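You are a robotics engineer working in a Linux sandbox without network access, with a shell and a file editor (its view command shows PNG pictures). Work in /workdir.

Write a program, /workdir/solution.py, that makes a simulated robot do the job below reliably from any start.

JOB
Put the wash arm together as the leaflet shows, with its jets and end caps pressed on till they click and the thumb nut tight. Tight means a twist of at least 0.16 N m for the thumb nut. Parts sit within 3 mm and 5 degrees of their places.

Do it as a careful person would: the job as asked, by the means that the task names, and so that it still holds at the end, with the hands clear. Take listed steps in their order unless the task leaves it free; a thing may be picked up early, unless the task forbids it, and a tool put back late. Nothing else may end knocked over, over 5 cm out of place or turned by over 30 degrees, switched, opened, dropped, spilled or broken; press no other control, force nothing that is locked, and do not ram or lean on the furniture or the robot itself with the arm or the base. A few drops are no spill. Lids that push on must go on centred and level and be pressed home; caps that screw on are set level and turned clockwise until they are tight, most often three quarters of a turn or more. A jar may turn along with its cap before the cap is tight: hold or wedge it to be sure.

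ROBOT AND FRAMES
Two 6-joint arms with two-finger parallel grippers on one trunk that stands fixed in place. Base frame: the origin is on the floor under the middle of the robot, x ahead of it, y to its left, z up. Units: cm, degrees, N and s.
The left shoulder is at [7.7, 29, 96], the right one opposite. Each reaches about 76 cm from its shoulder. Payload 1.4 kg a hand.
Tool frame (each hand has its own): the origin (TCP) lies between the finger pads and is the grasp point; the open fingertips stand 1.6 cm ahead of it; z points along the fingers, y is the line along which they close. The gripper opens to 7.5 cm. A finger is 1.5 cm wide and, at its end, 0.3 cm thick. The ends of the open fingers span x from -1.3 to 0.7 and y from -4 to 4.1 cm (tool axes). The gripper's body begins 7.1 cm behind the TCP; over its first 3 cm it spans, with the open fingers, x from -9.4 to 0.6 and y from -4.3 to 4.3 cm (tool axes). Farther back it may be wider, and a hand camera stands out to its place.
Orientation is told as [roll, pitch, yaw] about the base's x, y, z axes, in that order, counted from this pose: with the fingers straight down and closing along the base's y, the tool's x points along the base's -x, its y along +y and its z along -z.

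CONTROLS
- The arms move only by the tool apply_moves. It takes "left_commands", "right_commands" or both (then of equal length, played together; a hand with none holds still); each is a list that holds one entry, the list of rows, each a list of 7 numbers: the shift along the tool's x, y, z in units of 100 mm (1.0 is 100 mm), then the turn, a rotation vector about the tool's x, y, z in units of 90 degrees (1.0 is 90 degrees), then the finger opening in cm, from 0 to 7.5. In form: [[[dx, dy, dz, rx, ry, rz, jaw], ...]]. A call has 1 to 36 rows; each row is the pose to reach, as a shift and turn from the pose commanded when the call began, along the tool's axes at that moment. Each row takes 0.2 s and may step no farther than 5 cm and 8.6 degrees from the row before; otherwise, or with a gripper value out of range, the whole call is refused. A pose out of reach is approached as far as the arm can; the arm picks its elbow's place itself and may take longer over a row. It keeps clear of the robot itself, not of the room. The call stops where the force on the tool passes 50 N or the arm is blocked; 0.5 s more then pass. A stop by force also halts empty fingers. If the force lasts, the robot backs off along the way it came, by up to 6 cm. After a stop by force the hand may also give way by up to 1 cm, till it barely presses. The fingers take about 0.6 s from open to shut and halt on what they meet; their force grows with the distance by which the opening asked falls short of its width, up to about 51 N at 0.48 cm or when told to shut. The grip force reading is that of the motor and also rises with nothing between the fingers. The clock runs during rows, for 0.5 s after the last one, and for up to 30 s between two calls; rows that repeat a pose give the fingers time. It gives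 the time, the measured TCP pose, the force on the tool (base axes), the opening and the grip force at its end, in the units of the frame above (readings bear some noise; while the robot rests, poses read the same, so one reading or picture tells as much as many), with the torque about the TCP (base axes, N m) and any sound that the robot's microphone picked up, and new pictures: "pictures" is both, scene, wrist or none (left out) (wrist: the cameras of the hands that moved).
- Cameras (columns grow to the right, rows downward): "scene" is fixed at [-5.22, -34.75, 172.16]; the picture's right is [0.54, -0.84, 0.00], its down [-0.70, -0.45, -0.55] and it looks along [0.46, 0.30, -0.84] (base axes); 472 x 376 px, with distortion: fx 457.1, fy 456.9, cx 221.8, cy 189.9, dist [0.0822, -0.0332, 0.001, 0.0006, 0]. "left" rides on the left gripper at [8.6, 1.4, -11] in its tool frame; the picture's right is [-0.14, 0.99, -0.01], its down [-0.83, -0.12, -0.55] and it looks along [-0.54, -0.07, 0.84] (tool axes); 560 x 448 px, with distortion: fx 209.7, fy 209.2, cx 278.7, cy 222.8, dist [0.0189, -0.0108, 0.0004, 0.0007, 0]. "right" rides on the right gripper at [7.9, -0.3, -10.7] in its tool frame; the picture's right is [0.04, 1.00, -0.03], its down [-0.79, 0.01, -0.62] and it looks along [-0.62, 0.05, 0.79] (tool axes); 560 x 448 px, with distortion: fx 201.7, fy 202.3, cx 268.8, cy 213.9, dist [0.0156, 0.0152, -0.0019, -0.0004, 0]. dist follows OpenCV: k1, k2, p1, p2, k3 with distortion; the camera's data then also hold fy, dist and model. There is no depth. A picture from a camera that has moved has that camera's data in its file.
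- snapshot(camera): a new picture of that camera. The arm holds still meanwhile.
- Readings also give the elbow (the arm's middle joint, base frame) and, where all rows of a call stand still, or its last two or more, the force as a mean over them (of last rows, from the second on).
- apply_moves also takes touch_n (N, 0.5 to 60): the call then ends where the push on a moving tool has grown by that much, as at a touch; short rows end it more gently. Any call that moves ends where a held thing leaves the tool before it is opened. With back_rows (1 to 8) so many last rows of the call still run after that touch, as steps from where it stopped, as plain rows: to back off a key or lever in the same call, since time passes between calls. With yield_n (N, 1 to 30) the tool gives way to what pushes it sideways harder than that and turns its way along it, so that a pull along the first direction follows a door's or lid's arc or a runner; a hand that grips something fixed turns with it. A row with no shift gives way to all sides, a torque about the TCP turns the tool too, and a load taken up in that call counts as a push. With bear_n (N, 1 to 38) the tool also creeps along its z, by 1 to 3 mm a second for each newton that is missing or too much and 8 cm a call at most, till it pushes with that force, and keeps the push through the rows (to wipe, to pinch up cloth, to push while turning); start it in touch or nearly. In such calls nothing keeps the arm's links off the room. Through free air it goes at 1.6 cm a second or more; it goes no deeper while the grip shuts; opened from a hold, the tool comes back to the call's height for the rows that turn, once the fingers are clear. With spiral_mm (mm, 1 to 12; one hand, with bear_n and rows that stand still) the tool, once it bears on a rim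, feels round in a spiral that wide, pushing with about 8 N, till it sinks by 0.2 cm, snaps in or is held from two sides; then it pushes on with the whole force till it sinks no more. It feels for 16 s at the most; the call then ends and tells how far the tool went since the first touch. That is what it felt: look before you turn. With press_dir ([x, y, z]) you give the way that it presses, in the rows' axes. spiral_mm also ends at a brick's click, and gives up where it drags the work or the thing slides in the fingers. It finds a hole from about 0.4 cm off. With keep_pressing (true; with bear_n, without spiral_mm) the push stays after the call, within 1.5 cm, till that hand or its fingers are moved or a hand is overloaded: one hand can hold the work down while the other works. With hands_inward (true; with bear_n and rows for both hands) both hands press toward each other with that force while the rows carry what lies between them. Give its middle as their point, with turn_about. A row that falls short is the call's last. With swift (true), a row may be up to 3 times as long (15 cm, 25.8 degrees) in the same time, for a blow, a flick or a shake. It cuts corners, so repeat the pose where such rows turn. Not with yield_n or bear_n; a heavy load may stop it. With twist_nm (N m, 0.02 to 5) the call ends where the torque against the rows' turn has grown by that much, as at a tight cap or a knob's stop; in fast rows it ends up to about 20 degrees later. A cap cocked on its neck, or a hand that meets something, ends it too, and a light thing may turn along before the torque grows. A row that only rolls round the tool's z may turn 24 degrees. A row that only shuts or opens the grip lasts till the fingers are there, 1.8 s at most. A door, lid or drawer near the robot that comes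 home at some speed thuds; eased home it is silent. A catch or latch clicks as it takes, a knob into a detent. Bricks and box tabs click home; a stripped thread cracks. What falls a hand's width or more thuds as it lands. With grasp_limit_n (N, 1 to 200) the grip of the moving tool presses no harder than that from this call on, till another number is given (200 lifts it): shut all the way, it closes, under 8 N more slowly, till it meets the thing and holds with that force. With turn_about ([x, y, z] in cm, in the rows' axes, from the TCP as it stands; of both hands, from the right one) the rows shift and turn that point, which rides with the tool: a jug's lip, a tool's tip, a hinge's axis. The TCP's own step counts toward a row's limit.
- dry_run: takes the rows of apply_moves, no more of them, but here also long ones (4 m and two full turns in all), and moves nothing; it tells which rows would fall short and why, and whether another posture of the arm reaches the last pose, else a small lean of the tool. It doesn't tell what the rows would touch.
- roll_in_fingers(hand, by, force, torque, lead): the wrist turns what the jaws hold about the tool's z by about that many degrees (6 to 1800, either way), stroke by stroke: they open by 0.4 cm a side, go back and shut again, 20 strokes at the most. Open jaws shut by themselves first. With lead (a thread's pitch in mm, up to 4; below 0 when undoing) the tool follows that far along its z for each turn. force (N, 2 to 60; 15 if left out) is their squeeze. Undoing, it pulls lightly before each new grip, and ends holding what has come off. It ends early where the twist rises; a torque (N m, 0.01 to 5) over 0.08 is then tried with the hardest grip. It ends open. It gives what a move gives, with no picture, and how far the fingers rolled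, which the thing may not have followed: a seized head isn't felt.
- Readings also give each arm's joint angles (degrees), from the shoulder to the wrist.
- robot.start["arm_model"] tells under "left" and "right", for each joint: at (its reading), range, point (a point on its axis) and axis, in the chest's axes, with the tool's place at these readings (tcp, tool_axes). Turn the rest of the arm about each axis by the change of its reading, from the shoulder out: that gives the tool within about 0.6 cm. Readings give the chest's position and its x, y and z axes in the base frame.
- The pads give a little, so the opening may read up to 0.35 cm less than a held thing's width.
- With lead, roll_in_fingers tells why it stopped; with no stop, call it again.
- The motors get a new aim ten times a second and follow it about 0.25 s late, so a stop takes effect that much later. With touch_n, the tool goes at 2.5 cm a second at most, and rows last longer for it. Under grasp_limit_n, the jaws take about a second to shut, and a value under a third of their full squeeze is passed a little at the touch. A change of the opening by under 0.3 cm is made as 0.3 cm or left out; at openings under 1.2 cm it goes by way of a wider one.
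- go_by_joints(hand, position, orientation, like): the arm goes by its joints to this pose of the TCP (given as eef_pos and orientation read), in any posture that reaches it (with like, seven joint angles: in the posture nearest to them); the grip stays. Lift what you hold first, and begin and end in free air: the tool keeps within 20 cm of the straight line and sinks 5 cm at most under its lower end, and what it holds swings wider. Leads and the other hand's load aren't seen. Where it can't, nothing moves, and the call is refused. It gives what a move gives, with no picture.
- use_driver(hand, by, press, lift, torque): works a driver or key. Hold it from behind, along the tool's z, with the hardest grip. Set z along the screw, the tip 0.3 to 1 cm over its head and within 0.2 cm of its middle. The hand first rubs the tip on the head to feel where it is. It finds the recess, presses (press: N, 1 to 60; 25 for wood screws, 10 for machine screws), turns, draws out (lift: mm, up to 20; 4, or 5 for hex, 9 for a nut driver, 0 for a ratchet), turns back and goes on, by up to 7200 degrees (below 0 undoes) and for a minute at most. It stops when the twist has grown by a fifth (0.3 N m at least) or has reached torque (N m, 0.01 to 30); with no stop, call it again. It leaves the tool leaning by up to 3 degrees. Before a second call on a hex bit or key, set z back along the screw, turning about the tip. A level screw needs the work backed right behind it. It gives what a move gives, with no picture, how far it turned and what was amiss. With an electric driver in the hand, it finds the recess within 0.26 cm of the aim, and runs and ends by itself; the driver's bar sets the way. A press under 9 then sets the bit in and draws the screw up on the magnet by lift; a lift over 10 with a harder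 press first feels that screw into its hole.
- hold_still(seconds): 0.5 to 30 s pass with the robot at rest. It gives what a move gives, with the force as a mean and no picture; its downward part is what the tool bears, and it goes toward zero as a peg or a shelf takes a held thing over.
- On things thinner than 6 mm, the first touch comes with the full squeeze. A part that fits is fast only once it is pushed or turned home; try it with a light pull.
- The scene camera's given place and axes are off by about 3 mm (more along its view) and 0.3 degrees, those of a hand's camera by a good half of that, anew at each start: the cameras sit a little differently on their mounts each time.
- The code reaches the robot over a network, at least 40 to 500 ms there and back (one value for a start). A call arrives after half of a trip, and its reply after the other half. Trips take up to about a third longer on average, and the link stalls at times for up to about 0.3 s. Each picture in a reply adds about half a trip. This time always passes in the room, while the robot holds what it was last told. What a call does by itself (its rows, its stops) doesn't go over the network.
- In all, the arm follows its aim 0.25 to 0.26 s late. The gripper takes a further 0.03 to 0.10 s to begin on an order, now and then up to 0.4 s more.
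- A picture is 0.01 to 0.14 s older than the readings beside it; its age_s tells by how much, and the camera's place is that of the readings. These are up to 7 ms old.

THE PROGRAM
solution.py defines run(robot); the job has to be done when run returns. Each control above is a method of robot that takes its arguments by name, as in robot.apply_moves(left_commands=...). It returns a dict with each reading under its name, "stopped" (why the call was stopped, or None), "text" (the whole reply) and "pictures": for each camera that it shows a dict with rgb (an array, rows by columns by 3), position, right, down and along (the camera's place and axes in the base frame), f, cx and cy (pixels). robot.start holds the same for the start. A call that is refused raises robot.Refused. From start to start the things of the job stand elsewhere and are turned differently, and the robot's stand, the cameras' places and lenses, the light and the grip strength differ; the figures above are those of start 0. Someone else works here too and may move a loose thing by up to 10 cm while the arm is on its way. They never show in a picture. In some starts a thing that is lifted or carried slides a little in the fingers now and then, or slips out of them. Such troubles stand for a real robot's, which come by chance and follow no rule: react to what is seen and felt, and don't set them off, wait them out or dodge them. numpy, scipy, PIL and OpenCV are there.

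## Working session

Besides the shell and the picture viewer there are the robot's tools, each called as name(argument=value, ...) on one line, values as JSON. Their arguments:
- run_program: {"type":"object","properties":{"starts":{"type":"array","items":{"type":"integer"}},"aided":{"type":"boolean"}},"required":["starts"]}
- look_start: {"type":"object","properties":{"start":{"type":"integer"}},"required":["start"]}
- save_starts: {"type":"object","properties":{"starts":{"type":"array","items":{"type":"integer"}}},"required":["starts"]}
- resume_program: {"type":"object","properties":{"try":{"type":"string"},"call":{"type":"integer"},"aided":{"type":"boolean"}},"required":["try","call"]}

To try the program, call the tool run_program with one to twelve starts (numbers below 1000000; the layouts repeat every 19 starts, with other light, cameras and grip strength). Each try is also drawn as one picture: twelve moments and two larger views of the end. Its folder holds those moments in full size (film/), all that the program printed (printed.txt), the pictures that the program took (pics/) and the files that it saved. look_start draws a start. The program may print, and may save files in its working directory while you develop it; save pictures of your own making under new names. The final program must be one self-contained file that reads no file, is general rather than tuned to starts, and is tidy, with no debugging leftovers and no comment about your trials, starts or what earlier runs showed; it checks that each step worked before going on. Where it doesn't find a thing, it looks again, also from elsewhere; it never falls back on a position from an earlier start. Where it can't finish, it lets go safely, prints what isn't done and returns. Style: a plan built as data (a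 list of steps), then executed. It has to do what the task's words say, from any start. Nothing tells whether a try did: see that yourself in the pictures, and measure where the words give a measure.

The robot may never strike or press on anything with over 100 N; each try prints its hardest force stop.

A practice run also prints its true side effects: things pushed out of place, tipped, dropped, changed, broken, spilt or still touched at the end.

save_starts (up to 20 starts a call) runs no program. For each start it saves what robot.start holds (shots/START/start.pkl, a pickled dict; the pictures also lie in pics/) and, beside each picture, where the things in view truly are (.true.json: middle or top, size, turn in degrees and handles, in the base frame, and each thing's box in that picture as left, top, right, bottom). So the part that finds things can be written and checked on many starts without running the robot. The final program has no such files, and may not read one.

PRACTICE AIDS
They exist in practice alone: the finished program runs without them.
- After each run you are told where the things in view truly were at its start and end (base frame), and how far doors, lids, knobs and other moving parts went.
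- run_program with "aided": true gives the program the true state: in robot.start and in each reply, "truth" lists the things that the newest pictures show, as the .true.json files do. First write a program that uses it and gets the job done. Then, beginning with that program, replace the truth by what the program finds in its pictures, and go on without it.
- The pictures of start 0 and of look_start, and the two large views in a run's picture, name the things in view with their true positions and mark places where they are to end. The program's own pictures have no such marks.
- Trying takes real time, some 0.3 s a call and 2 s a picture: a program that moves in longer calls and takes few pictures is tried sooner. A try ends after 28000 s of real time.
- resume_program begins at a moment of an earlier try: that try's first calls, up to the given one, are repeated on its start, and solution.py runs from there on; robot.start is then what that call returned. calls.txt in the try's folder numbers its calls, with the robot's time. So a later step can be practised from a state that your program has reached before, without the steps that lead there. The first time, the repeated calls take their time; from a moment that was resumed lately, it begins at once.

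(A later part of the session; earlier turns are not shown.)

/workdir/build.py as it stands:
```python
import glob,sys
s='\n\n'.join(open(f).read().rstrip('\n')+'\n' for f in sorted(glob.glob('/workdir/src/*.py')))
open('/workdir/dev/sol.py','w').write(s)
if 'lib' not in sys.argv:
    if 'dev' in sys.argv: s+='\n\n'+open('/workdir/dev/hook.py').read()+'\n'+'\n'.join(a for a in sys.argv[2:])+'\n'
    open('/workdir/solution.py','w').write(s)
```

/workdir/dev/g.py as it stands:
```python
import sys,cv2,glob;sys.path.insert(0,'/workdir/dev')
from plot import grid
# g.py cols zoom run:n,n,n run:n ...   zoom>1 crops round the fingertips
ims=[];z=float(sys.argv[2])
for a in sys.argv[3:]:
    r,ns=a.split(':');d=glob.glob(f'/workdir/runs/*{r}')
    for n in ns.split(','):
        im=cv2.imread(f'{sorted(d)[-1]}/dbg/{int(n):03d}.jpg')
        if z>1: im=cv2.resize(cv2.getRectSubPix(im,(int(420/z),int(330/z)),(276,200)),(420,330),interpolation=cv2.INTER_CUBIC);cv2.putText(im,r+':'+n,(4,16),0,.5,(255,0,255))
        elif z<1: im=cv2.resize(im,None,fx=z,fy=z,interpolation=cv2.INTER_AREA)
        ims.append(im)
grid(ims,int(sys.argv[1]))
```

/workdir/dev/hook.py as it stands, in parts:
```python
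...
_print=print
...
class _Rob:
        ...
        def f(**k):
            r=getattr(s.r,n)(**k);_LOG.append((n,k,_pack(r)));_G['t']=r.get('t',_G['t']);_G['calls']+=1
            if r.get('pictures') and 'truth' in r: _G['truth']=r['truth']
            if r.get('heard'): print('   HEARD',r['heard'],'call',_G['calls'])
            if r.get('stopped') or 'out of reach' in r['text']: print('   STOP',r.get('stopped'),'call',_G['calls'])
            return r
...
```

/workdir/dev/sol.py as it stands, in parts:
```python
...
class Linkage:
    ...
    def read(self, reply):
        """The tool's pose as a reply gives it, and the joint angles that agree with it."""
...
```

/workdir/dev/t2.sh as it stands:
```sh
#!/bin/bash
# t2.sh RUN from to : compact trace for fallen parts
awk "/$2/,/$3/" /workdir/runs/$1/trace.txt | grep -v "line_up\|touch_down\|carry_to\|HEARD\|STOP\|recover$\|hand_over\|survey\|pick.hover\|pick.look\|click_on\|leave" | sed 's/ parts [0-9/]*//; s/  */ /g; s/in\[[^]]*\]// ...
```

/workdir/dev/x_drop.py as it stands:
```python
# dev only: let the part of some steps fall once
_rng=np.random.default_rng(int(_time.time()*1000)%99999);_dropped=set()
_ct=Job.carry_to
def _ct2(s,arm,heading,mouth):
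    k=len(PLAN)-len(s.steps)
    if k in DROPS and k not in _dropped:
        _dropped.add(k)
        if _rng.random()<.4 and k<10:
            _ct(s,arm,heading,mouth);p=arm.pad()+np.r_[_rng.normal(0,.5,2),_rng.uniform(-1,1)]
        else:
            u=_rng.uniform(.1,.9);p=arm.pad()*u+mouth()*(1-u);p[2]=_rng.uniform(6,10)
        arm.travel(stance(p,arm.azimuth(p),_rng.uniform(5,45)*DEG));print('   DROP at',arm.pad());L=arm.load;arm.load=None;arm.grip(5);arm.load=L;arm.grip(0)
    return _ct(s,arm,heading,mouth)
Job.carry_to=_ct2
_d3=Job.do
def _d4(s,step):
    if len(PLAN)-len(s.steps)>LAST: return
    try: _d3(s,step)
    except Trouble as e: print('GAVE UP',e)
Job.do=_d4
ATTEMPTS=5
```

run_program(starts=[42,44,45,46,47,48,49,50,51,52], aided=true)

```text
start 42: the program ran to its end; ended at 1584 s after 675 calls; force stops 0; side effects: none; picture: runs/027_start42/film.png
truly, at the start (base frame, cm): wash arm middle [48.5, 20.9, 77.7], turned -99.0 degrees; bearing sleeve middle [44.4, -5.2, 74.7], turned 133.0 degrees; rinse arm middle [46.8, 54.9, 74.6], turned -80.0 degrees; thrust ring middle [46.7, 45.2, 74.2], turned 151.0 degrees; wash jet middle [38.9, -8.0, 74.5], turned 158.0 degrees; wash jet middle [36.3, -18.6, 74.5], turned -89.0 degrees; wash jet middle [42.7, -14.4, 74.5], turned -135.0 degrees; wash jet middle [49.6, -9.2, 74.5], turned -12.0 degrees; wash jet middle [46.5, -12.6, 74.5], turned -12.0 degrees; wash jet middle [48.5, -16.9, 74.5], turned -120.0 degrees; wide jet middle [37.8, -13.0, 74.5], turned 3.0 degrees; wide jet middle [52.8, -17.3, 74.5], turned 169.0 degrees; end cap middle [39.1, 44.4, 74.4], turned 32.0 degrees; end cap middle [55.8, -13.2, 74.4], turned -11.0 degrees; thumb nut middle [56.0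, 51.4, 74.4], turned 27.0 degrees; jet tray middle [45.9, -12.7, 73.8], turned -102.0 degrees
truly, at the end (base frame, cm): wash arm middle [47.7, 20.8, 77.7], turned -98.0 degrees; bearing sleeve middle [47.7, 20.8, 77.0], turned 162.0 degrees; rinse arm middle [47.7, 20.7, 79.0], turned -98.0 degrees; thrust ring middle [47.7, 20.7, 80.0], turned 117.0 degrees; wash jet middle [48.4, 25.7, 76.0], turned -159.0 degrees; wash jet middle [48.8, 28.4, 76.0], turned -35.0 degrees; wash jet middle [49.1, 31.1, 76.0], turned -99.0 degrees; wash jet middle [46.9, 15.8, 76.0], turned 46.0 degrees; wash jet middle [46.2, 10.4, 76.0], turned 46.0 degrees; wash jet middle [46.6, 13.1, 76.0], turned -56.0 degrees; wide jet middle [49.5, 33.8, 76.0], turned 47.0 degrees; wide jet middle [45.8, 7.7, 76.0], turned -162.0 degrees; end cap middle [50.0, 36.9, 75.9], turned 3.0 degrees; end cap middle [45.3, 4.6, 75.9], turned -32.0 degrees; thumb nut middle [47.7, 20.8, 81.6], turned 128.0 degrees; jet tray middle [45.9, -12.7, 73.8], turned -102.0 degrees
rinse arm: the rinse arm isn't where it was
END calls 675 pics 227 t 1584 real 2589 cpu 102

start 44: the program ran to its end; ended at 1445 s after 602 calls; force stops 0; side effects: none; picture: runs/027_start44/film.png
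truly, at the start (base frame, cm): wash arm middle [46.3, 27.8, 78.2], turned -57.0 degrees; bearing sleeve middle [26.4, 52.3, 75.5], turned 5.0 degrees; rinse arm middle [34.5, 63.1, 75.4], turned 92.0 degrees; thrust ring middle [53.1, -4.3, 75.1], turned 77.0 degrees; wash jet middle [53.4, -9.3, 75.3], turned 53.0 degrees; wash jet middle [38.7, -13.2, 75.3], turned -151.0 degrees; wash jet middle [37.1, -8.3, 75.3], turned 97.0 degrees; wash jet middle [43.6, -5.1, 75.3], turned -20.0 degrees; wash jet middle [48.1, -3.7, 75.3], turned 124.0 degrees; wash jet middle [57.5, -10.1, 75.3], turned 5.0 degrees; wide jet middle [49.6, -0.7, 75.3], turned -145.0 degrees; wide jet middle [38.8, -3.3, 75.3], turned 59.0 degrees; end cap middle [42.5, 0.3, 75.3], turned -111.0 degrees; end cap middle [33.1, 52.3, 75.3], turned 50.0 degrees; thumb nut middle [43.1, 51.8, 75.3], turned 114.0 degrees; rinse arm tray middle [35.9, 57.1, 74.7], turned -91.0 degrees
truly, at the end (base frame, cm): wash arm middle [45.9, 28.0, 78.2], turned -60.0 degrees; bearing sleeve middle [46.0, 28.0, 77.6], turned -64.0 degrees; rinse arm middle [46.0, 27.9, 79.4], turned 121.0 degrees; thrust ring middle [46.0, 27.9, 80.4], turned 126.0 degrees; wash jet middle [49.5, 21.9, 76.7], turned 153.0 degrees; wash jet middle [48.2, 24.0, 76.7], turned -81.0 degrees; wash jet middle [43.6, 31.9, 76.7], turned 162.0 degrees; wash jet middle [42.4, 34.0, 76.7], turned 55.0 degrees; wash jet middle [41.1, 36.2, 76.7], turned -176.0 degrees; wash jet middle [50.7, 19.8, 76.7], turned 101.0 degrees; wide jet middle [52.0, 17.6, 76.7], turned -81.0 degrees; wide jet middle [39.9, 38.3, 76.7], turned 130.0 degrees; end cap middle [53.4, 15.2, 76.6], turned -91.0 degrees; end cap middle [38.4, 40.7,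 76.6], turned 41.0 degrees; thumb nut middle [45.9, 28.0, 81.8], turned 168.0 degrees; rinse arm tray middle [35.9, 57.1, 74.7], turned -91.0 degrees
END calls 602 pics 212 t 1445 real 2575 cpu 93

start 45: the program ran to its end; ended at 1451 s after 570 calls; force stops 0; side effects: none; picture: runs/027_start45/film.png
truly, at the start (base frame, cm): wash arm middle [46.5, -2.1, 77.6], turned -107.0 degrees; bearing sleeve middle [39.5, -26.6, 74.7], turned 76.0 degrees; rinse arm middle [47.8, 33.2, 74.7], turned 89.0 degrees; thrust ring middle [39.1, 27.3, 74.3], turned -51.0 degrees; wash jet middle [35.9, -27.8, 74.6], turned 159.0 degrees; wash jet middle [35.5, -38.1, 74.6], turned -159.0 degrees; wash jet middle [40.5, -31.1, 74.6], turned -67.0 degrees; wash jet middle [45.5, -25.6, 74.6], turned 7.0 degrees; wash jet middle [45.8, -34.2, 74.6], turned 170.0 degrees; wash jet middle [47.7, -38.5, 74.6], turned -73.0 degrees; wide jet middle [36.1, -33.1, 74.6], turned -20.0 degrees; wide jet middle [51.9, -36.0, 74.6], turned -102.0 degrees; end cap middle [46.1, 23.9, 74.5], turned 14.0 degrees; end cap middle [51.0, -32.3, 74.5], turned -26.0 degrees; thumb nut middle [57.1, 25.0, 74.6], turned 0.0 degrees; jet tray middle [44.2, -31.8, 74.0], turned -91.0 degrees
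truly, at the end (base frame, cm): wash arm middle [46.2, -2.2, 77.6], turned -107.0 degrees; bearing sleeve middle [46.2, -2.2, 76.9], turned 76.0 degrees; rinse arm middle [46.2, -2.1, 78.8], turned 73.0 degrees; thrust ring middle [46.2, -2.1, 79.8], turned -84.0 degrees; wash jet middle [48.4, 4.8, 76.0], turned -166.0 degrees; wash jet middle [47.6, 2.3, 76.0], turned -150.0 degrees; wash jet middle [44.1, -9.2, 76.0], turned -82.0 degrees; wash jet middle [49.1, 7.3, 76.0], turned 67.0 degrees; wash jet middle [44.9, -6.7, 76.0], turned 177.0 degrees; wash jet middle [43.4, -11.7, 76.0], turned -64.0 degrees; wide jet middle [49.9, 9.7, 76.0], turned 56.0 degrees; wide jet middle [42.6, -14.1, 76.0], turned -101.0 degrees; end cap middle [50.7, 12.6, 75.9], turned 2.0 degrees; end cap middle [41.7, -17.0, 75.9], turned -32.0 degrees; thumb nut middle [46.2, -2.2, 81.3], turned -43.0 degrees; jet tray middle [44.2, -31.8, 74.0], turned -91.0 degrees
END calls 570 pics 200 t 1451 real 2800 cpu 88

start 46: the program ran to its end; ended at 1670 s after 726 calls; force stops 0; side effects: none; picture: runs/027_start46/film.png
truly, at the start (base frame, cm): wash arm middle [56.5, 6.1, 78.0], turned -109.0 degrees; bearing sleeve middle [46.4, 34.5, 74.9], turned 31.0 degrees; rinse arm middle [58.2, 40.7, 74.8], turned 87.0 degrees; thrust ring middle [55.9, 31.0, 74.4], turned 71.0 degrees; wash jet middle [43.8, -17.3, 74.8], turned 109.0 degrees; wash jet middle [36.2, -27.1, 74.8], turned 84.0 degrees; wash jet middle [47.5, -29.0, 74.8], turned 23.0 degrees; wash jet middle [52.5, -22.1, 74.8], turned 17.0 degrees; wash jet middle [49.7, -26.6, 74.8], turned -62.0 degrees; wash jet middle [37.2, -21.4, 74.8], turned 133.0 degrees; wide jet middle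 [52.8, -34.5, 74.8], turned 44.0 degrees; wide jet middle [46.5, -24.6, 74.8], turned 23.0 degrees; end cap middle [48.3, -18.3, 74.7], turned -159.0 degrees; end cap middle [57.1, -29.3, 74.7], turned -146.0 degrees; thumb nut middle [64.0, 34.0, 74.7], turned -108.0 degrees; jet tray middle [48.2, -25.2, 74.1], turned -111.0 degrees
truly, at the end (base frame, cm): wash arm middle [55.0, 6.5, 78.0], turned -106.0 degrees; bearing sleeve middle [54.9, 6.5, 77.2], turned 0.0 degrees; rinse arm middle [54.9, 6.5, 79.3], turned 74.0 degrees; thrust ring middle [55.0, 6.5, 80.4], turned 45.0 degrees; wash jet middle [57.1, 14.0, 76.3], turned 153.0 degrees; wash jet middle [56.4, 11.4, 76.3], turned 139.0 degrees; wash jet middle [52.1, -3.6, 76.3], turned 23.0 degrees; wash jet middle [53.6, 1.7, 76.3], turned 27.0 degrees; wash jet middle [52.8, -1.0, 76.3], turned -34.0 degrees; wash jet middle [57.9, 16.7, 76.3], turned -179.0 degrees; wide jet middle [51.3, -6.3, 76.3], turned 47.0 degrees; wide jet middle [58.6, 19.3, 76.3], turned 86.0 degrees; end cap middle [59.5, 22.4, 76.2], turned -116.0 degrees; end cap middle [50.4, -9.3, 76.2], turned -150.0 degrees; thumb nut middle [55.0, 6.5, 81.9], turned 45.0 degrees; jet tray middle [48.2, -25.2, 74.1], turned -111.0 degrees
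END calls 726 pics 259 t 1670 real 3092 cpu 133

start 47: the program ran to its end; ended at 1728 s after 710 calls; force stops 0; side effects: none; picture: runs/027_start47/film.png
truly, at the start (base frame, cm): wash arm middle [50.5, 23.5, 78.4], turned -85.0 degrees; bearing sleeve middle [38.0, 51.5, 75.5], turned -123.0 degrees; rinse arm middle [45.0, 58.1, 75.5], turned 88.0 degrees; thrust ring middle [57.0, -4.6, 75.1], turned -164.0 degrees; wash jet middle [56.8, -9.0, 75.4], turned 102.0 degrees; wash jet middle [39.7, -9.1, 75.4], turned -120.0 degrees; wash jet middle [49.4, 0.0, 75.4], turned -48.0 degrees; wash jet middle [41.9, -13.6, 75.4], turned -172.0 degrees; wash jet middle [61.8, -9.0, 75.4], turned -47.0 degrees; wide jet middle [47.3, -10.3, 75.4], turned 150.0 degrees; wide jet middle [52.0, -9.2, 75.4], turned 56.0 degrees; end cap middle [46.0, -5.7, 75.3], turned 110.0 degrees; end cap middle [48.3, 47.8, 75.3], turned 37.0 degrees; thumb nut middle [55.4, 53.7, 75.3], turned -98.0 degrees; jet tray middle [50.3, -8.1, 74.7], turned -65.0 degrees; rinse arm tray middle [47.0, 55.4, 74.7], turned -77.0 degrees
truly, at the end (base frame, cm): wash arm middle [49.6, 23.8, 78.4], turned -86.0 degrees; bearing sleeve middle [49.6, 23.8, 77.7], turned -166.0 degrees; rinse arm middle [49.6, 23.8, 79.6], turned 95.0 degrees; thrust ring middle [49.6, 23.9, 80.6], turned -115.0 degrees; wash jet middle [50.2, 16.5, 76.8], turned 164.0 degrees; wash jet middle [50.0, 19.1, 76.8], turned 137.0 degrees; wash jet middle [49.2, 28.6, 76.8], turned -74.0 degrees; wash jet middle [49.0, 31.2, 76.8], turned -12.0 degrees; wash jet middle [48.8, 33.7, 76.8], turned -119.0 degrees; wash jet middle [50.4, 13.9, 76.8], turned 10.0 degrees; wide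 jet middle [48.6, 36.3, 76.8], turned -142.0 degrees; wide jet middle [50.6, 11.4, 76.8], turned 111.0 degrees; end cap middle [50.8, 8.4, 76.7], turned 156.0 degrees; end cap middle [48.4, 39.3, 76.7], turned 10.0 degrees; thumb nut middle [49.6, 23.8, 82.1], turned 98.0 degrees; rinse arm tray middle [47.0, 55.4, 74.7], turned -77.0 degrees
END calls 710 pics 251 t 1728 real 3236 cpu 110

start 48: the program ran to its end; ended at 1651 s after 698 calls; force stops 0; side effects: none; picture: runs/027_start48/film.png
truly, at the start (base frame, cm): wash arm middle [49.6, 18.3, 77.8], turned -85.0 degrees; bearing sleeve middle [45.1, 42.5, 74.9], turned 130.0 degrees; rinse arm middle [45.5, 51.5, 74.8], turned -91.0 degrees; thrust ring middle [46.0, -13.3, 74.4], turned -45.0 degrees; wash jet middle [41.7, -13.2, 74.7], turned -173.0 degrees; wash jet middle [42.3, -23.8, 74.7], turned -40.0 degrees; wash jet middle [46.6, -16.6, 74.7], turned 47.0 degrees; wash jet middle [54.4, -17.8, 74.7], turned -47.0 degrees; wash jet middle [40.7, -21.2, 74.7], turned 11.0 degrees; wash jet middle [59.2, -17.7, 74.7], turned 164.0 degrees; wide jet middle [52.1, -8.7, 74.7], turned -121.0 degrees; wide jet middle [52.8, -11.7, 74.7], turned -158.0 degrees; end cap middle [34.0, 43.6, 74.6], turned 146.0 degrees; end cap middle [56.6, -10.5, 74.6], turned 125.0 degrees; thumb nut middle [51.9, 45.1, 74.7], turned 160.0 degrees; jet tray middle [50.4, -15.3, 74.0], turned -66.0 degrees
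truly, at the end (base frame, cm): wash arm middle [49.3, 18.4, 77.8], turned -85.0 degrees; bearing sleeve middle [49.3, 18.4, 77.1], turned 97.0 degrees; rinse arm middle [49.3, 18.4, 79.1], turned -85.0 degrees; thrust ring middle [49.4, 18.4, 80.2], turned 5.0 degrees; wash jet middle [48.9, 23.3, 76.2], turned -132.0 degrees; wash jet middle [48.4, 28.7, 76.2], turned 63.0 degrees; wash jet middle [50.2, 8.2, 76.2], turned 78.0 degrees; wash jet middle [48.7, 26.0, 76.2], turned 44.0 degrees; wash jet middle [49.8, 13.5, 76.2], turned 91.0 degrees; wash jet middle [50.0, 10.9, 76.2], turned -113.0 degrees; wide jet middle [48.2, 31.3, 76.2], turned -85.0 degrees; wide jet middle [50.5, 5.6, 76.2], turned -88.0 degrees; end cap middle [47.9, 34.4, 76.1], turned 126.0 degrees; end cap middle [50.7, 2.5, 76.1], turned 125.0 degrees; thumb nut middle [49.3, 18.4, 81.7], turned 123.0 degrees; rinse arm tray middle [43.4, 47.6, 74.0], turned -86.0 degrees
wash jet: the wash jet isn't where it was
END calls 698 pics 250 t 1650 real 2481 cpu 110

start 49: the program ran to its end; ended at 1631 s after 719 calls; force stops 0; side effects: none; picture: runs/027_start49/film.png
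truly, at the start (base frame, cm): wash arm middle [45.5, 5.1, 79.0], turned -108.0 degrees; bearing sleeve middle [55.9, -24.6, 76.2], turned 170.0 degrees; rinse arm middle [41.7, 40.0, 76.1], turned 97.0 degrees; thrust ring middle [44.8, 30.1, 75.8], turned 98.0 degrees; wash jet middle [52.6, -32.1, 76.1], turned -116.0 degrees; wash jet middle [38.9, -35.7, 76.1], turned 160.0 degrees; wash jet middle [43.4, -28.9, 76.1], turned 30.0 degrees; wash jet middle [51.8, -20.1, 76.1], turned -93.0 degrees; wash jet middle [51.3, -27.7, 76.1], turned 124.0 degrees; wash jet middle [38.1, -27.3, 76.1], turned -68.0 degrees; wide jet middle [58.1, -28.7, 76.1], turned 88.0 degrees; wide jet middle [38.1, -20.6, 76.1], turned -5.0 degrees; end cap middle [43.9, -23.5, 76.0], turned 86.0 degrees; end cap middle [33.2, 28.1, 76.0], turned 73.0 degrees; thumb nut middle [49.5, 30.5, 76.0], turned 29.0 degrees; rinse arm tray middle [41.6, 34.3, 75.4], turned -86.0 degrees
truly, at the end (base frame, cm): wash arm middle [45.2, 5.2, 79.0], turned -109.0 degrees; bearing sleeve middle [45.2, 5.2, 78.3], turned 176.0 degrees; rinse arm middle [45.1, 5.2, 80.2], turned 72.0 degrees; thrust ring middle [45.2, 5.2, 81.2], turned 65.0 degrees; wash jet middle [42.9, -1.6, 77.4], turned -121.0 degrees; wash jet middle [47.5, 12.0, 77.4], turned -126.0 degrees; wash jet middle [48.3, 14.4, 77.4], turned 95.0 degrees; wash jet middle [42.1, -4.0, 77.4], turned -114.0 degrees; wash jet middle [43.7, 0.8, 77.4], turned 113.0 degrees; wash jet middle [46.7, 9.6, 77.4], turned -13.0 degrees; wide jet middle [41.3, -6.4, 77.4], turned 75.0 degrees; wide jet middle [49.1, 16.8, 77.4], turned 41.0 degrees; end cap middle [40.4, -9.1, 77.3], turned 63.0 degrees; end cap middle [50.1, 19.5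, 77.3], turned 93.0 degrees; thumb nut middle [45.2, 5.2, 82.6], turned 30.0 degrees; rinse arm tray middle [41.6, 34.3, 75.4], turned -86.0 degrees
wide jet: the wide jet isn't where it was
end cap: the end cap isn't where it was
END calls 719 pics 257 t 1631 real 2640 cpu 145

start 50: the program ran to its end; ended at 1730 s after 735 calls; force stops 0; side effects: none; picture: runs/027_start50/film.png
truly, at the start (base frame, cm): wash arm middle [46.9, 10.6, 79.1], turned 71.0 degrees; bearing sleeve middle [47.4, -12.4, 76.0], turned 127.0 degrees; rinse arm middle [42.2, 45.6, 75.9], turned 112.0 degrees; thrust ring middle [61.0, -16.9, 75.5], turned -87.0 degrees; wash jet middle [60.0, -23.4, 75.8], turned -87.0 degrees; wash jet middle [44.6, -23.1, 75.8], turned 128.0 degrees; wash jet middle [49.7, -18.1, 75.8], turned -18.0 degrees; wash jet middle [53.2, -16.0, 75.8], turned 24.0 degrees; wash jet middle [53.9, -21.1, 75.8], turned -31.0 degrees; wash jet middle [41.6, -22.0, 75.8], turned -52.0 degrees; wide jet middle [55.7, -25.1, 75.8], turned 57.0 degrees; wide jet middle [41.2, -13.6, 75.8], turned -121.0 degrees; end cap middle [36.1, 35.9, 75.7], turned 83.0 degrees; end cap middle [42.8, 36.8, 75.7], turned 25.0 degrees; thumb nut middle [54.3, 42.1, 75.8], turned 12.0 degrees; rinse arm tray middle [44.8, 40.7, 75.1], turned -68.0 degrees
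truly, at the end (base frame, cm): wash arm middle [46.7, 10.6, 79.1], turned 71.0 degrees; bearing sleeve middle [46.7, 10.6, 78.3], turned 173.0 degrees; rinse arm middle [46.7, 10.6, 80.4], turned 71.0 degrees; thrust ring middle [46.7, 10.6, 81.5], turned -46.0 degrees; wash jet middle [43.2, 0.6, 77.3], turned -100.0 degrees; wash jet middle [45.0, 5.8, 77.3], turned 115.0 degrees; wash jet middle [48.3, 15.4, 77.3], turned 43.0 degrees; wash jet middle [50.1, 20.6, 77.3], turned 75.0 degrees; wash jet middle [49.2, 18.0, 77.3], turned 22.0 degrees; wash jet middle [44.1, 3.2, 77.3], turned -69.0 degrees; wide jet middle [42.3, -2.0, 77.3], turned 45.0 degrees; wide jet middle [51.0, 23.2, 77.3], turned -93.0 degrees; end cap middle [52.1, 26.2, 77.2], turned 52.0 degrees; end cap middle [41.2, -5.0, 77.2], turned 0.0 degrees; thumb nut middle [46.7, 10.6, 83.0], turned -165.0 degrees; rinse arm tray middle [44.8, 40.7, 75.1], turned -68.0 degrees
wash jet: the wash jet lies another way than it seemed to
END calls 735 pics 262 t 1730 real 2757 cpu 145

start 51: the program ran to its end; ended at 1668 s after 679 calls; force stops 0; side effects: none; picture: runs/027_start51/film.png
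truly, at the start (base frame, cm): wash arm middle [54.1, 6.2, 78.7], turned -116.0 degrees; bearing sleeve middle [46.1, 38.6, 75.9], turned 74.0 degrees; rinse arm middle [56.6, 40.6, 75.8], turned 74.0 degrees; thrust ring middle [51.9, -19.5, 75.4], turned 102.0 degrees; wash jet middle [36.0, -16.2, 75.7], turned 150.0 degrees; wash jet middle [35.5, -30.3, 75.7], turned 40.0 degrees; wash jet middle [39.2, -23.5, 75.7], turned -10.0 degrees; wash jet middle [33.9, -21.4, 75.7], turned 66.0 degrees; wash jet middle [46.5, -27.1, 75.7], turned 169.0 degrees; wash jet middle [52.4, -29.4, 75.7], turned -81.0 degrees; wide jet middle [46.6, -18.3, 75.7], turned 51.0 degrees; wide jet middle [46.9, -23.1, 75.7], turned -147.0 degrees; end cap middle [39.6, -18.5, 75.6], turned -136.0 degrees; end cap middle [52.0, 34.2, 75.6], turned -134.0 degrees; thumb nut middle [58.7, 31.8, 75.7], turned -97.0 degrees; jet tray middle [44.2, -21.9, 75.1], turned -88.0 degrees
truly, at the end (base frame, cm): wash arm middle [53.9, 5.3, 78.7], turned -118.0 degrees; bearing sleeve middle [53.9, 5.4, 78.0], turned 33.0 degrees; rinse arm middle [53.9, 5.3, 79.9], turned 63.0 degrees; thrust ring middle [53.9, 5.3, 81.0], turned 142.0 degrees; wash jet middle [56.2, 9.5, 77.1], turned -178.0 degrees; wash jet middle [57.4, 11.7, 77.1], turned 86.0 degrees; wash jet middle [51.7, 1.1, 77.1], turned -19.0 degrees; wash jet middle [58.6, 14.0, 77.1], turned 99.0 degrees; wash jet middle [49.2, -3.4, 77.1], turned 149.0 degrees; wash jet middle [50.4, -1.2, 77.1], turned -51.0 degrees; wide jet middle [48.0, -5.7, 77.1], turned 17.0 degrees; wide jet middle [59.8, 16.3, 77.1], turned -106.0 degrees; end cap middle [46.6, -8.3, 77.0], turned -178.0 degrees; end cap middle [61.2, 18.9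, 77.0], turned -168.0 degrees; thumb nut middle [53.9, 5.3, 82.4], turned 179.0 degrees; jet tray middle [44.2, -21.9, 75.1], turned -88.0 degrees
END calls 679 pics 250 t 1668 real 2785 cpu 106

start 52: the program ran to its end; ended at 1556 s after 632 calls; force stops 0; side effects: none; picture: runs/027_start52/film.png
truly, at the start (base frame, cm): wash arm middle [50.5, -0.6, 77.6], turned -78.0 degrees; bearing sleeve middle [51.0, 26.9, 74.7], turned 68.0 degrees; rinse arm middle [48.0, 35.3, 74.6], turned 118.0 degrees; thrust ring middle [58.9, -29.3, 74.3], turned -21.0 degrees; wash jet middle [42.4, -29.6, 74.6], turned 10.0 degrees; wash jet middle [40.0, -35.0, 74.6], turned -50.0 degrees; wash jet middle [41.4, -22.2, 74.6], turned 14.0 degrees; wash jet middle [53.6, -26.4, 74.6], turned 6.0 degrees; wash jet middle [52.0, -29.5, 74.6], turned -105.0 degrees; wash jet middle [56.3, -35.7, 74.6], turned 110.0 degrees; wide jet middle [46.7, -30.3, 74.6], turned 105.0 degrees; wide jet middle [50.5, -33.5, 74.6], turned 142.0 degrees; end cap middle [46.5, -24.6, 74.5], turned -47.0 degrees; end cap middle [43.0, 25.9, 74.5], turned -112.0 degrees; thumb nut middle [56.7, 34.0, 74.5], turned -127.0 degrees; rinse arm tray middle [49.0, 32.6, 73.9], turned -70.0 degrees
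truly, at the end (base frame, cm): wash arm middle [50.1, -0.7, 77.6], turned -79.0 degrees; bearing sleeve middle [50.1, -0.7, 76.9], turned 68.0 degrees; rinse arm middle [50.1, -0.6, 78.8], turned 100.0 degrees; thrust ring middle [50.1, -0.7, 79.8], turned 12.0 degrees; wash jet middle [48.2, 9.0, 76.0], turned 95.0 degrees; wash jet middle [52.0, -10.4, 76.0], turned -21.0 degrees; wash jet middle [49.2, 4.0, 76.0], turned 24.0 degrees; wash jet middle [51.0, -5.4, 76.0], turned 14.0 degrees; wash jet middle [51.5, -7.9, 76.0], turned -96.0 degrees; wash jet middle [48.7, 6.5, 76.0], turned 139.0 degrees; wide jet middle [47.7, 11.5, 76.0], turned -165.0 degrees; wide jet middle [52.4, -12.9, 76.0], turned 166.0 degrees; end cap middle [53.0, -15.9, 75.9], turned -49.0 degrees; end cap middle [47.2, 14.4, 75.9], turned -97.0 degrees; thumb nut middle [50.1, -0.7, 81.2], turned -98.0 degrees; rinse arm tray middle [49.0, 32.6, 73.9], turned -70.0 degrees
END calls 632 pics 207 t 1556 real 2715 cpu 85
```

```bash
cd /workdir; for s in 42 44 45 46 47 48 49 50 51 52; do echo "$s snaps $(grep -c 'HEARD.*snap' runs/027_start$s/trace.txt) press_home $(grep -c '] press_home' runs/027_start$s/trace.txt) $(grep twist runs/027_start$s/trace.txt | tail -2 | sed 's/off.*//' | tr '\n' '|' | sed 's/  */ /g') $(grep skew runs/027_start$s/trace.txt | grep -v '#' | tr '\n' ' '| sed 's/  */ /g')"; done; for s in 42 48 49 50; do grep -B3 -A7 "isn't where\|another way" runs/027_start$s/trace.txt | grep -v "recover\|click_on\|slide_on" | sed 's/  */ /g' | cut -c1-130; echo; done
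```

```text
42 snaps 10 press_home 0  twist 0.03 0.04 0.03 0.01 0.05 w 2.98 | twist -0.01 0.22 0.19 0.39 w 3.04 |  skew 0.0 skew -0.2 
44 snaps 10 press_home 0  twist 0.03 0.01 0.05 0.05 0.06 0.04 w 2.74 | twist 0.06 0.04 0.12 0.13 0.19 0.33 w 2.69 |  skew -0.1 skew 0.4 
45 snaps 10 press_home 0  twist 0.03 0.02 0.03 0.06 0.0 w 2.85 | twist 0.15 0.39 w 2.81 |  skew 0.2 skew 0.2 
46 snaps 10 press_home 0  twist 0.02 0.08 0.07 0.04 w 3.06 | twist 0.03 0.2 0.25 0.64 w 3.01 |  skew -0.2 skew -0.1 
47 snaps 10 press_home 0  twist 0.05 -0.01 0.02 0.06 0.07 w 2.86 | twist 0.02 0.03 0.2 0.13 0.43 w 2.79 |  skew 0.6 skew 0.5 
48 snaps 10 press_home 0  twist 0.08 0.06 0.04 0.07 0.07 w 2.98 | twist 0.04 0.3 0.72 w 2.93 |  skew 0.1 skew 0.3 
49 snaps 10 press_home 0  twist 0.08 0.05 0.08 0.04 0.03 w 2.75 | twist 0.05 0.04 0.15 0.31 0.3 w 2.74 |  skew 0.3 skew 0.4 
50 snaps 10 press_home 0  twist 0.03 0.06 0.06 0.06 0.02 w 3.1 | twist 0.05 0.05 0.07 0.23 0.56 w 3.01 |  skew -0.4 skew -0.4 
51 snaps 10 press_home 0  twist 0.01 0.06 0.06 0.04 w 2.84 | twist 0.03 0.04 0.23 0.16 0.46 w 2.77 |  skew 0.8 skew 1.3 
52 snaps 10 press_home 0  twist 0.08 0.05 0.02 0.05 w 2.84 | twist 0.07 0.03 0.09 0.46 w 2.84 |  skew -0.5 skew -0.4 
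[345 810s] pick L 14 rinse arm[46.9 55.3 0. ]
 #157 c346 l pick.travel pad[47.12 54.69 6.11] w4.77 wash 0/0 parts 2/4 off[ 0.25 -0.57 5.1 ] 1/4 v4,0,0@0
rinse arm: the rinse arm isn't where it was
 #159 c351 l look_at.travel pad[44.7 53.33 16.48] w0.00 wash 1/0 parts 2/0
 #160 c352 l look_at.travel pad[33.08 46.71 16.93] w0.00 wash 4/0 parts 2/0
 #161 c353 l look_at.travel pad[44. 50.76 17.12] w0.00 wash 2/0 parts 2/0
 #162 c354 l look_at.travel pad[37.11 34.62 16.81] w0.00 wash 8/0 parts 9/0

 #28 c55 r put_down.rise pad[35.96 1.63 4.54] w4.45 wash 1/0 parts 3/0 off[-0.36 -0.39 3.62] 1/0 v17,-12,7@232
[55 140s] pick L 14 wash jet[36.3 2. -0. ]
 #29 c57 l pick.travel pad[36.22 2.46 5.78] w3.04 wash 5/0 parts 3/1 off[-0.09 0.45 4.86] 0/1 v-1,-48,-10@232
wash jet: the wash jet isn't where it was
 #31 c62 l look_at.travel pad[34.28 4.12 16.51] w0.00 wash 7/0 parts 7/0
[62 160s] pick L 18 wash jet[33.3 -6.5 0.3]
 #32 c63 l pick.travel pad[33.31 -6. 6.09] w3.01 wash 1/0 parts 7/0 off[0.05 0.53 4.91] 1/0 v22,-13,8@120
 #33 c64 l pick.hover pad[33.28 -6.82 3.32] w3.01 wash 1/0 parts 7/0 off[ 0.02 -0.26 2.18] 1/0 v33,-23,13@120

 #105 c223 r put_down.rise pad[35.53 6.48 4.54] w4.34 wash 5/0 parts 2/0 off[-0.34 -0.31 3.67] 1/0 v17,-9,8@232
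[223 537s] pick L 14 wide jet[35.9 6.8 -0. ]
 #106 c225 l pick.travel pad[36.13 6.64 5.93] w2.93 wash 7/0 parts 2/1 off[ 0.27 -0.13 5.06] 0/1 v-3,-44,-11@232
wide jet: the wide jet isn't where it was
 #108 c230 l look_at.travel pad[33.21 8.83 16.2 ] w0.00 wash 9/0 parts 1/1
[230 556s] pick L 18 wide jet[40.4 11.3 0.2]
 #109 c231 l pick.travel pad[40.42 10.64 6.42] w3.01 wash 9/0 parts 2/1 off[-0.07 -0.67 5.44] 1/0 v19,-4,8@150
 #110 c232 l pick.hover pad[40.52 11.37 2.94] w3.01 wash 8/0 parts 2/0 off[-0.04 0.08 2.06] 1/0 v30,-10,12@150
--
 #139 c309 l pick.travel pad[33.21 28.15 6.16] w3.63 wash 5/0 parts 6/0 off[0.2 0.21 4.84] 1/0 v18,-6,5@150
 #140 c310 l pick.hover pad[33.05 27.87 3.27] w3.63 wash 3/0 parts 5/0 off[ 0.04 -0.06 1.96] 1/0 v28,-7,11@150
 #141 c311 l pick.hover pad[32.95 27.86 1.31] w3.63 wash 0/0 parts 5/0 off[-0.03 -0.05 0.07] 1/0 v4,0,0@0
end cap: the end cap isn't where it was
[315 717s] pick L 18 end cap[33.1 27.9 0.2]
 #143 c316 l pick.travel pad[33.26 27.9 5.76] w3.63 wash 4/1 parts 7/0 off[0.09 0.07 4.7 ] 1/0 v27,-10,8@150
 #144 c317 l pick.hover pad[33.33 27.95 3.07] w3.63 wash 3/0 parts 6/0 off[0.16 0.11 2. ] 1/0 v36,-14,14@150
 #145 c318 l pick.hover pad[33.33 27.83 1.08] w3.63 wash 0/0 parts 6/0 off[ 0.14 -0. 0.01] 1/0 v36,-14,14@150

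[158 398s] pick R 18 wash jet[ 60. -23.3 0.4]
 #77 c159 r pick.travel pad[ 59.99 -23.17 6.46] w3.10 wash 0/0 parts 3/0 off[-0.77 -0.07 4.98] 1/0 v-0,-8,2@90
wash jet: the wash jet lies another way than it seemed to
 #79 c164 r look_at.travel pad[ 32.62 -15.34 16.51] w0.00 wash 5/0 parts 5/1
[164 416s] pick R 22 wash jet[ 61.2 -23.3 0.1]
 #80 c165 r pick.travel pad[ 61.26 -22.89 6.11] w3.10 wash 0/0 parts 3/0 off[0.03 0.37 5.01] 1/0 v16,-11,6@188
 #81 c166 r pick.hover pad[ 61.06 -23.48 2.92] w3.10 wash 0/0 parts 3/0 off[-0.03 -0.24 1.71] 1/0 v24,-25,5@188
```

```bash
cd /workdir; python3 dev/g.py 3 0.75 027_start42:157,159,162 027_start49:140,141 027_start50:77; grep -A12 "#162" runs/027_start42/trace.txt | sed 's/  */ /g' | cut -c1-130 | head -8
```

```text
 #162 c354 l look_at.travel pad[37.11 34.62 16.81] w0.00 wash 8/0 parts 9/0
[354 833s] pick L 18 rinse arm[46.7 55.1 0.2]
 #163 c355 l pick.travel pad[46.84 54.99 6.08] w4.77 wash 0/0 parts 6/1 off[0.35 0.16 4.69] 4/1 v4,0,0@0
 #164 c356 l pick.hover pad[46.39 54.84 3.3 ] w4.77 wash 0/0 parts 5/1 off[-0.09 0. 1.92] 4/1 v4,0,0@0
 #165 c357 l pick.hover pad[46.36 54.87 1.46] w4.77 wash 0/0 parts 4/1 off[-0.12 0.01 0.08] 3/1 v4,0,0@0
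 #166 c359 l pick.look pad[46.36 54.87 1.47] w3.13 wash 0/0 parts 4/1 off[-0.1 -0.06 0.09] 3/1 v4,0,0@0
 #167 c361 l carry_to.travel pad[46.83 20.7 12.25] w3.13 wash 10/0 parts 4/1 load 3/1 in[0.22 0.01 2.22] rel[-0.05 0.11 11.17] TRU
 #168 c363 l line_up.hover pad[46.99 20.51 10.31] w3.13 wash 9/0 parts 2/2 load 2/2 in[0.22 0.02 2.22] rel[-0.21 -0.06 9.22] TRUE[
```

View /workdir/v/a.png

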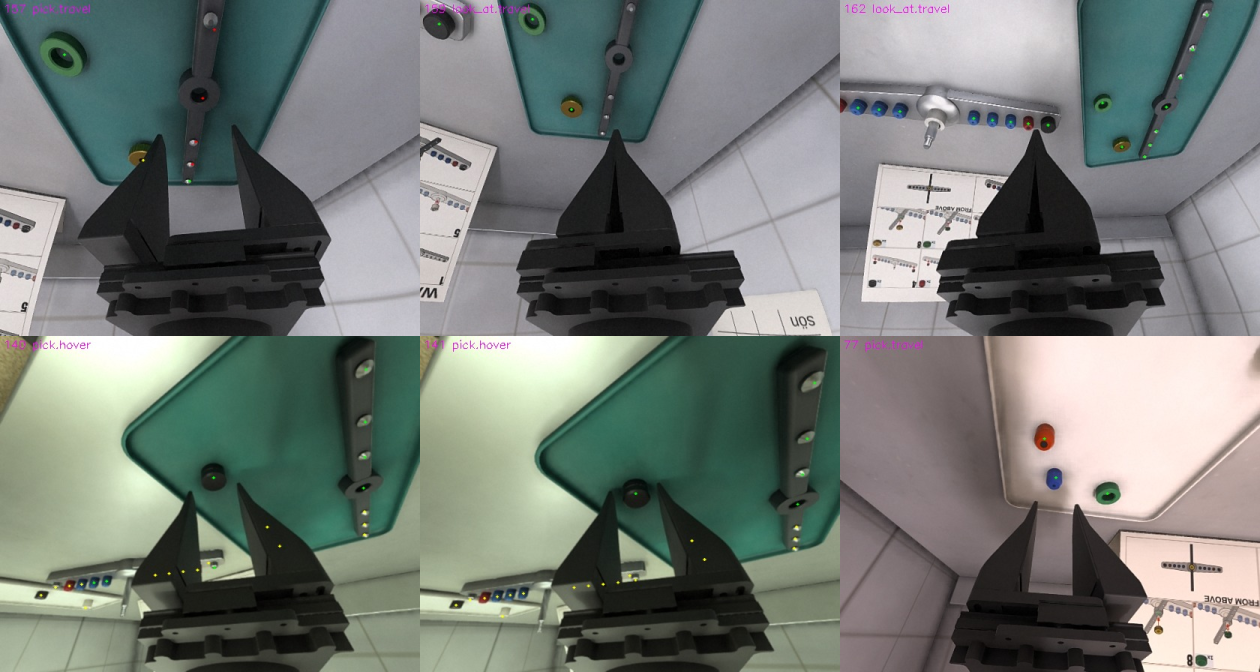

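```bash
cd /workdir; cat runs/0*/trace.txt | grep HEARD | sed 's/call.*//; s/[0-9.]*//g' | sort | uniq -c | sort -rn | head -8; cat runs/0*/trace.txt | grep "twist " | sed 's/ w .*//' | tr ' ' '\n' | grep '^0\|^1' | sort -rn | head -5 | tr '\n' ' '; for s in 42 44 45 47 49 52; do grep "STEP 10" runs/027_start$s/trace.txt; done
cat > dev/x_auto.py <<'E'
# dev only: find RESUME from the time of robot.start
import glob as _gl,re as _re
_r5=run
def run(robot):
    global RESUME
    if robot.start['t']>1:
        c=[(abs(float(m[2])-robot.start['t']),f.split('/')[-2],int(m[1])) for f in _gl.glob(f'/workdir/runs/{FROM}*/trace.txt') for m in _re.finditer(r'=== STEP (\d+) .* t (\d+)',open(f).read()) if int(m[1]) in AT]
        RESUME=min(c)[1:];_print(RESUME)
    _r5(robot)
E
python3 build.py dev "DROPS=[10,12,14];LAST=14;FROM='027';AT=[10]" "$(cat dev/x_drop.py)" "$(cat dev/x_auto.py)"
```

```text
    392    HEARD snap 
      4    HEARD thud 
      1    HEARD thud, thud, thud 
0.72 0.65 0.64 0.62 0.58 === STEP 10 bearing sleeve@0.0 call 322 t 747 scale 1.045
=== STEP 10 bearing sleeve@0.0 call 284 t 662 scale 0.951
=== STEP 10 bearing sleeve@0.0 call 279 t 687 scale 0.992
=== STEP 10 bearing sleeve@0.0 call 362 t 865 scale 0.994
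=== STEP 10 bearing sleeve@0.0 call 386 t 848 scale 0.971
=== STEP 10 bearing sleeve@0.0 call 275 t 657 scale 0.990
```

resume_program(try="027_start45", call=279, aided=true)

```text
start 45: the program ran to its end; ended at 1096 s after 151 calls; force stops 0; side effects: none; picture: runs/028_start45/film.png
truly, at the start (base frame, cm): wash arm middle [46.5, -2.1, 77.6], turned -107.0 degrees; bearing sleeve middle [39.5, -26.6, 74.7], turned 76.0 degrees; rinse arm middle [47.8, 33.2, 74.7], turned 89.0 degrees; thrust ring middle [39.1, 27.3, 74.3], turned -51.0 degrees; wash jet middle [35.9, -27.8, 74.6], turned 159.0 degrees; wash jet middle [35.5, -38.1, 74.6], turned -159.0 degrees; wash jet middle [40.5, -31.1, 74.6], turned -67.0 degrees; wash jet middle [45.5, -25.6, 74.6], turned 7.0 degrees; wash jet middle [45.8, -34.2, 74.6], turned 170.0 degrees; wash jet middle [47.7, -38.5, 74.6], turned -73.0 degrees; wide jet middle [36.1, -33.1, 74.6], turned -20.0 degrees; wide jet middle [51.9, -36.0, 74.6], turned -102.0 degrees; end cap middle [46.1, 23.9, 74.5], turned 14.0 degrees; end cap middle [51.0, -32.3, 74.5], turned -26.0 degrees; thumb nut middle [57.1, 25.0, 74.6], turned 0.0 degrees; jet tray middle [44.2, -31.8, 74.0], turned -91.0 degrees
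truly, at the end (base frame, cm): wash arm middle [46.2, -2.3, 77.6], turned -107.0 degrees; bearing sleeve middle [46.2, -2.2, 76.9], turned 22.0 degrees; rinse arm middle [46.2, -2.3, 78.8], turned 73.0 degrees; thrust ring middle [46.2, -2.2, 79.8], turned 156.0 degrees; wash jet middle [48.4, 4.7, 76.0], turned -166.0 degrees; wash jet middle [47.6, 2.3, 76.0], turned -150.0 degrees; wash jet middle [44.0, -9.3, 76.0], turned -82.0 degrees; wash jet middle [49.1, 7.2, 76.0], turned 67.0 degrees; wash jet middle [44.8, -6.8, 76.0], turned 176.0 degrees; wash jet middle [43.3, -11.7, 76.0], turned -65.0 degrees; wide jet middle [49.9, 9.6, 76.0], turned 56.0 degrees; wide jet middle [42.5, -14.2, 76.0], turned -101.0 degrees; end cap middle [50.8, 12.5, 75.9], turned 2.0 degrees; end cap middle [41.7, -17.0, 75.9], turned -32.0 degrees; thumb nut middle [46.2, -2.3, 81.9], turned -102.0 degrees; jet tray middle [44.2, -31.8, 74.0], turned -91.0 degrees
('027_start45', 10)
bearing sleeve: the bearing sleeve slipped out of the fingers
thrust ring: the thrust ring slipped out of the fingers
thumb nut: the thumb nut slipped out of the fingers
END calls 430 pics 198 t 1095 real 407 cpu 31
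```

resume_program(try="027_start42", call=322, aided=true)

```text
start 42: the program ran to its end; ended at 1633 s after 309 calls; force stops 0; side effects: none; picture: runs/029_start42/film.png
truly, at the start (base frame, cm): wash arm middle [48.5, 20.9, 77.7], turned -99.0 degrees; bearing sleeve middle [44.4, -5.2, 74.7], turned 133.0 degrees; rinse arm middle [46.8, 54.9, 74.6], turned -80.0 degrees; thrust ring middle [46.7, 45.2, 74.2], turned 151.0 degrees; wash jet middle [38.9, -8.0, 74.5], turned 158.0 degrees; wash jet middle [36.3, -18.6, 74.5], turned -89.0 degrees; wash jet middle [42.7, -14.4, 74.5], turned -135.0 degrees; wash jet middle [49.6, -9.2, 74.5], turned -12.0 degrees; wash jet middle [46.5, -12.6, 74.5], turned -12.0 degrees; wash jet middle [48.5, -16.9, 74.5], turned -120.0 degrees; wide jet middle [37.8, -13.0, 74.5], turned 3.0 degrees; wide jet middle [52.8, -17.3, 74.5], turned 169.0 degrees; end cap middle [39.1, 44.4, 74.4], turned 32.0 degrees; end cap middle [55.8, -13.2, 74.4], turned -11.0 degrees; thumb nut middle [56.0, 51.4, 74.4], turned 27.0 degrees; jet tray middle [45.9, -12.7, 73.8], turned -102.0 degrees
truly, at the end (base frame, cm): wash arm middle [46.5, 20.9, 77.7], turned -98.0 degrees; bearing sleeve middle [66.3, 27.4, 74.4], turned -146.0 degrees; rinse arm middle [46.4, 20.9, 76.9], turned -99.0 degrees; thrust ring middle [46.5, 20.9, 78.0], turned 12.0 degrees; wash jet middle [47.2, 25.9, 76.0], turned -159.0 degrees; wash jet middle [47.6, 28.6, 76.0], turned -35.0 degrees; wash jet middle [47.9, 31.3, 76.0], turned -98.0 degrees; wash jet middle [45.8, 16.0, 76.0], turned 46.0 degrees; wash jet middle [45.0, 10.6, 76.0], turned 46.0 degrees; wash jet middle [45.4, 13.3, 76.0], turned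 -56.0 degrees; wide jet middle [48.3, 34.0, 76.0], turned 47.0 degrees; wide jet middle [44.6, 7.9, 76.0], turned -162.0 degrees; end cap middle [48.7, 37.1, 75.9], turned 3.0 degrees; end cap middle [44.2, 4.8, 75.9], turned -32.0 degrees; thumb nut middle [53.5, 25.7, 74.0], turned -140.0 degrees; jet tray middle [45.9, -12.7, 73.8], turned -102.0 degrees
('027_start42', 10)
bearing sleeve: the bearing sleeve slipped out of the fingers
bearing sleeve: no bearing sleeve was found within reach
bearing sleeve: no bearing sleeve was found within reach
bearing sleeve: no bearing sleeve was found within reach
bearing sleeve: no bearing sleeve was found within reach
GAVE UP
thrust ring: the thrust ring slipped out of the fingers
thumb nut: the thumb nut slipped out of the fingers
thumb nut: no thumb nut was found within reach
thumb nut: no thumb nut was found within reach
thumb nut: no thumb nut was found within reach
thumb nut: no thumb nut was found within reach
GAVE UP
END calls 631 pics 369 t 1632 real 987 cpu 136
```

```bash
cd /workdir; dev/t2.sh 028_start45 "STEP 10" "END" 120 | grep -A4 "slipped" | grep -v "recover\|slide_on\|start_on"; echo; dev/t2.sh 029_start42 "STEP 10" "END" 130 | grep -A5 "slipped" | grep -v "recover\|slide_on\|start_on"
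```

```text
bearing sleeve: the bearing sleeve slipped out of the fingers
 #128 r look_at [37.2 -23.3 16.3]  10/0 T[49.2,-31.0,74.7] 180
--
thrust ring: the thrust ring slipped out of the fingers
 #158 l look_at [40.8 9.3 16.2]  10/0 rinse 0/0 z4.4 a90.0 T[46.2,-2.2,76.9] 180 T[41.0,9.1,73.9] 180
--
thumb nut: the thumb nut slipped out of the fingers
 #177 l look_at [46.4 6.8 15.7]  10/0 rinse 0/0 z4.3 a90.3 T[46.2,-2.2,76.9] 180 T[46.2,-2.2,79.8] 180

bearing sleeve: the bearing sleeve slipped out of the fingers
 #150 l look_at [43.8 16.7 16.7 ]  9/0 T[66.3,27.4,74.4] 90
 #151 l look_at [32.6 46.6 17.1]  4/0 T[66.3,27.4,74.4] 90
--
thrust ring: the thrust ring slipped out of the fingers
 #257 l look_at [43.6 30.1 17.0]  9/0 rinse 0/0 z4.4 a89.6
 #258 l look_at [32.1 46.5 16.8]  4/0 rinse 0/0 z4.4 a89.6
--
thumb nut: the thumb nut slipped out of the fingers
 #281 l look_at [44.3 24.6 16.3]  10/0 rinse 0/0 z4.4 a87.9 T[66.3,27.4,74.4] 90 T[46.5,20.9,78.0] 180 T[53.5,25.7,74.0] 180
 #282 l look_at [32.1 46.7 17.2]  4/0 rinse 0/0 z4.4 a87.9 T[66.3,27.4,74.4] 90 T[46.5,20.9,78.0] 180 T[53.5,25.7,74.0] 180
```

```bash
cd /workdir; python3 dev/g.py 3 0.75 029_start42:150,156,281,283,287,288; grep "#28[1-9] " runs/029_start42/trace.txt | cut -c1-90
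```

```text
  #281 c524 l look_at.travel pad[44.37 24.62 16.36] w0.00 wash 10/0 parts 0/0 rinse 0/0 z4
  #282 c525 l look_at.travel pad[32.17 46.75 17.26] w0.00 wash 4/0 parts 0/0 rinse 0/0 z4.
  #283 c526 l look_at.travel pad[42.97 51.06 17.27] w0.00 wash 2/0 parts 0/0 rinse 0/0 z4.
  #284 c527 l look_at.travel pad[36.15 34.75 17.04] w0.00 wash 8/0 parts 0/0 rinse 0/0 z4.
  #285 c528 l look_at.travel pad[33.37 56.49 17.29] w0.00 wash 0/0 parts 0/0 rinse 0/0 z4.
  #286 c529 l look_at.travel pad[25.7  50.11 17.16] w0.00 wash 0/0 parts 0/0 rinse 0/0 z4.
  #287 c530 l look_at.travel pad[50.07 43.12 17.35] w0.00 wash 2/0 parts 0/0 rinse 0/0 z4.
  #288 c531 l look_at.travel pad[47.95 26.68 16.43] w0.00 wash 9/0 parts 0/0 rinse 0/0 z4.
  #289 c532 l look_at.travel pad[34.25 24.01 17.07] w0.00 wash 10/0 parts 0/0 rinse 0/0 z4
```

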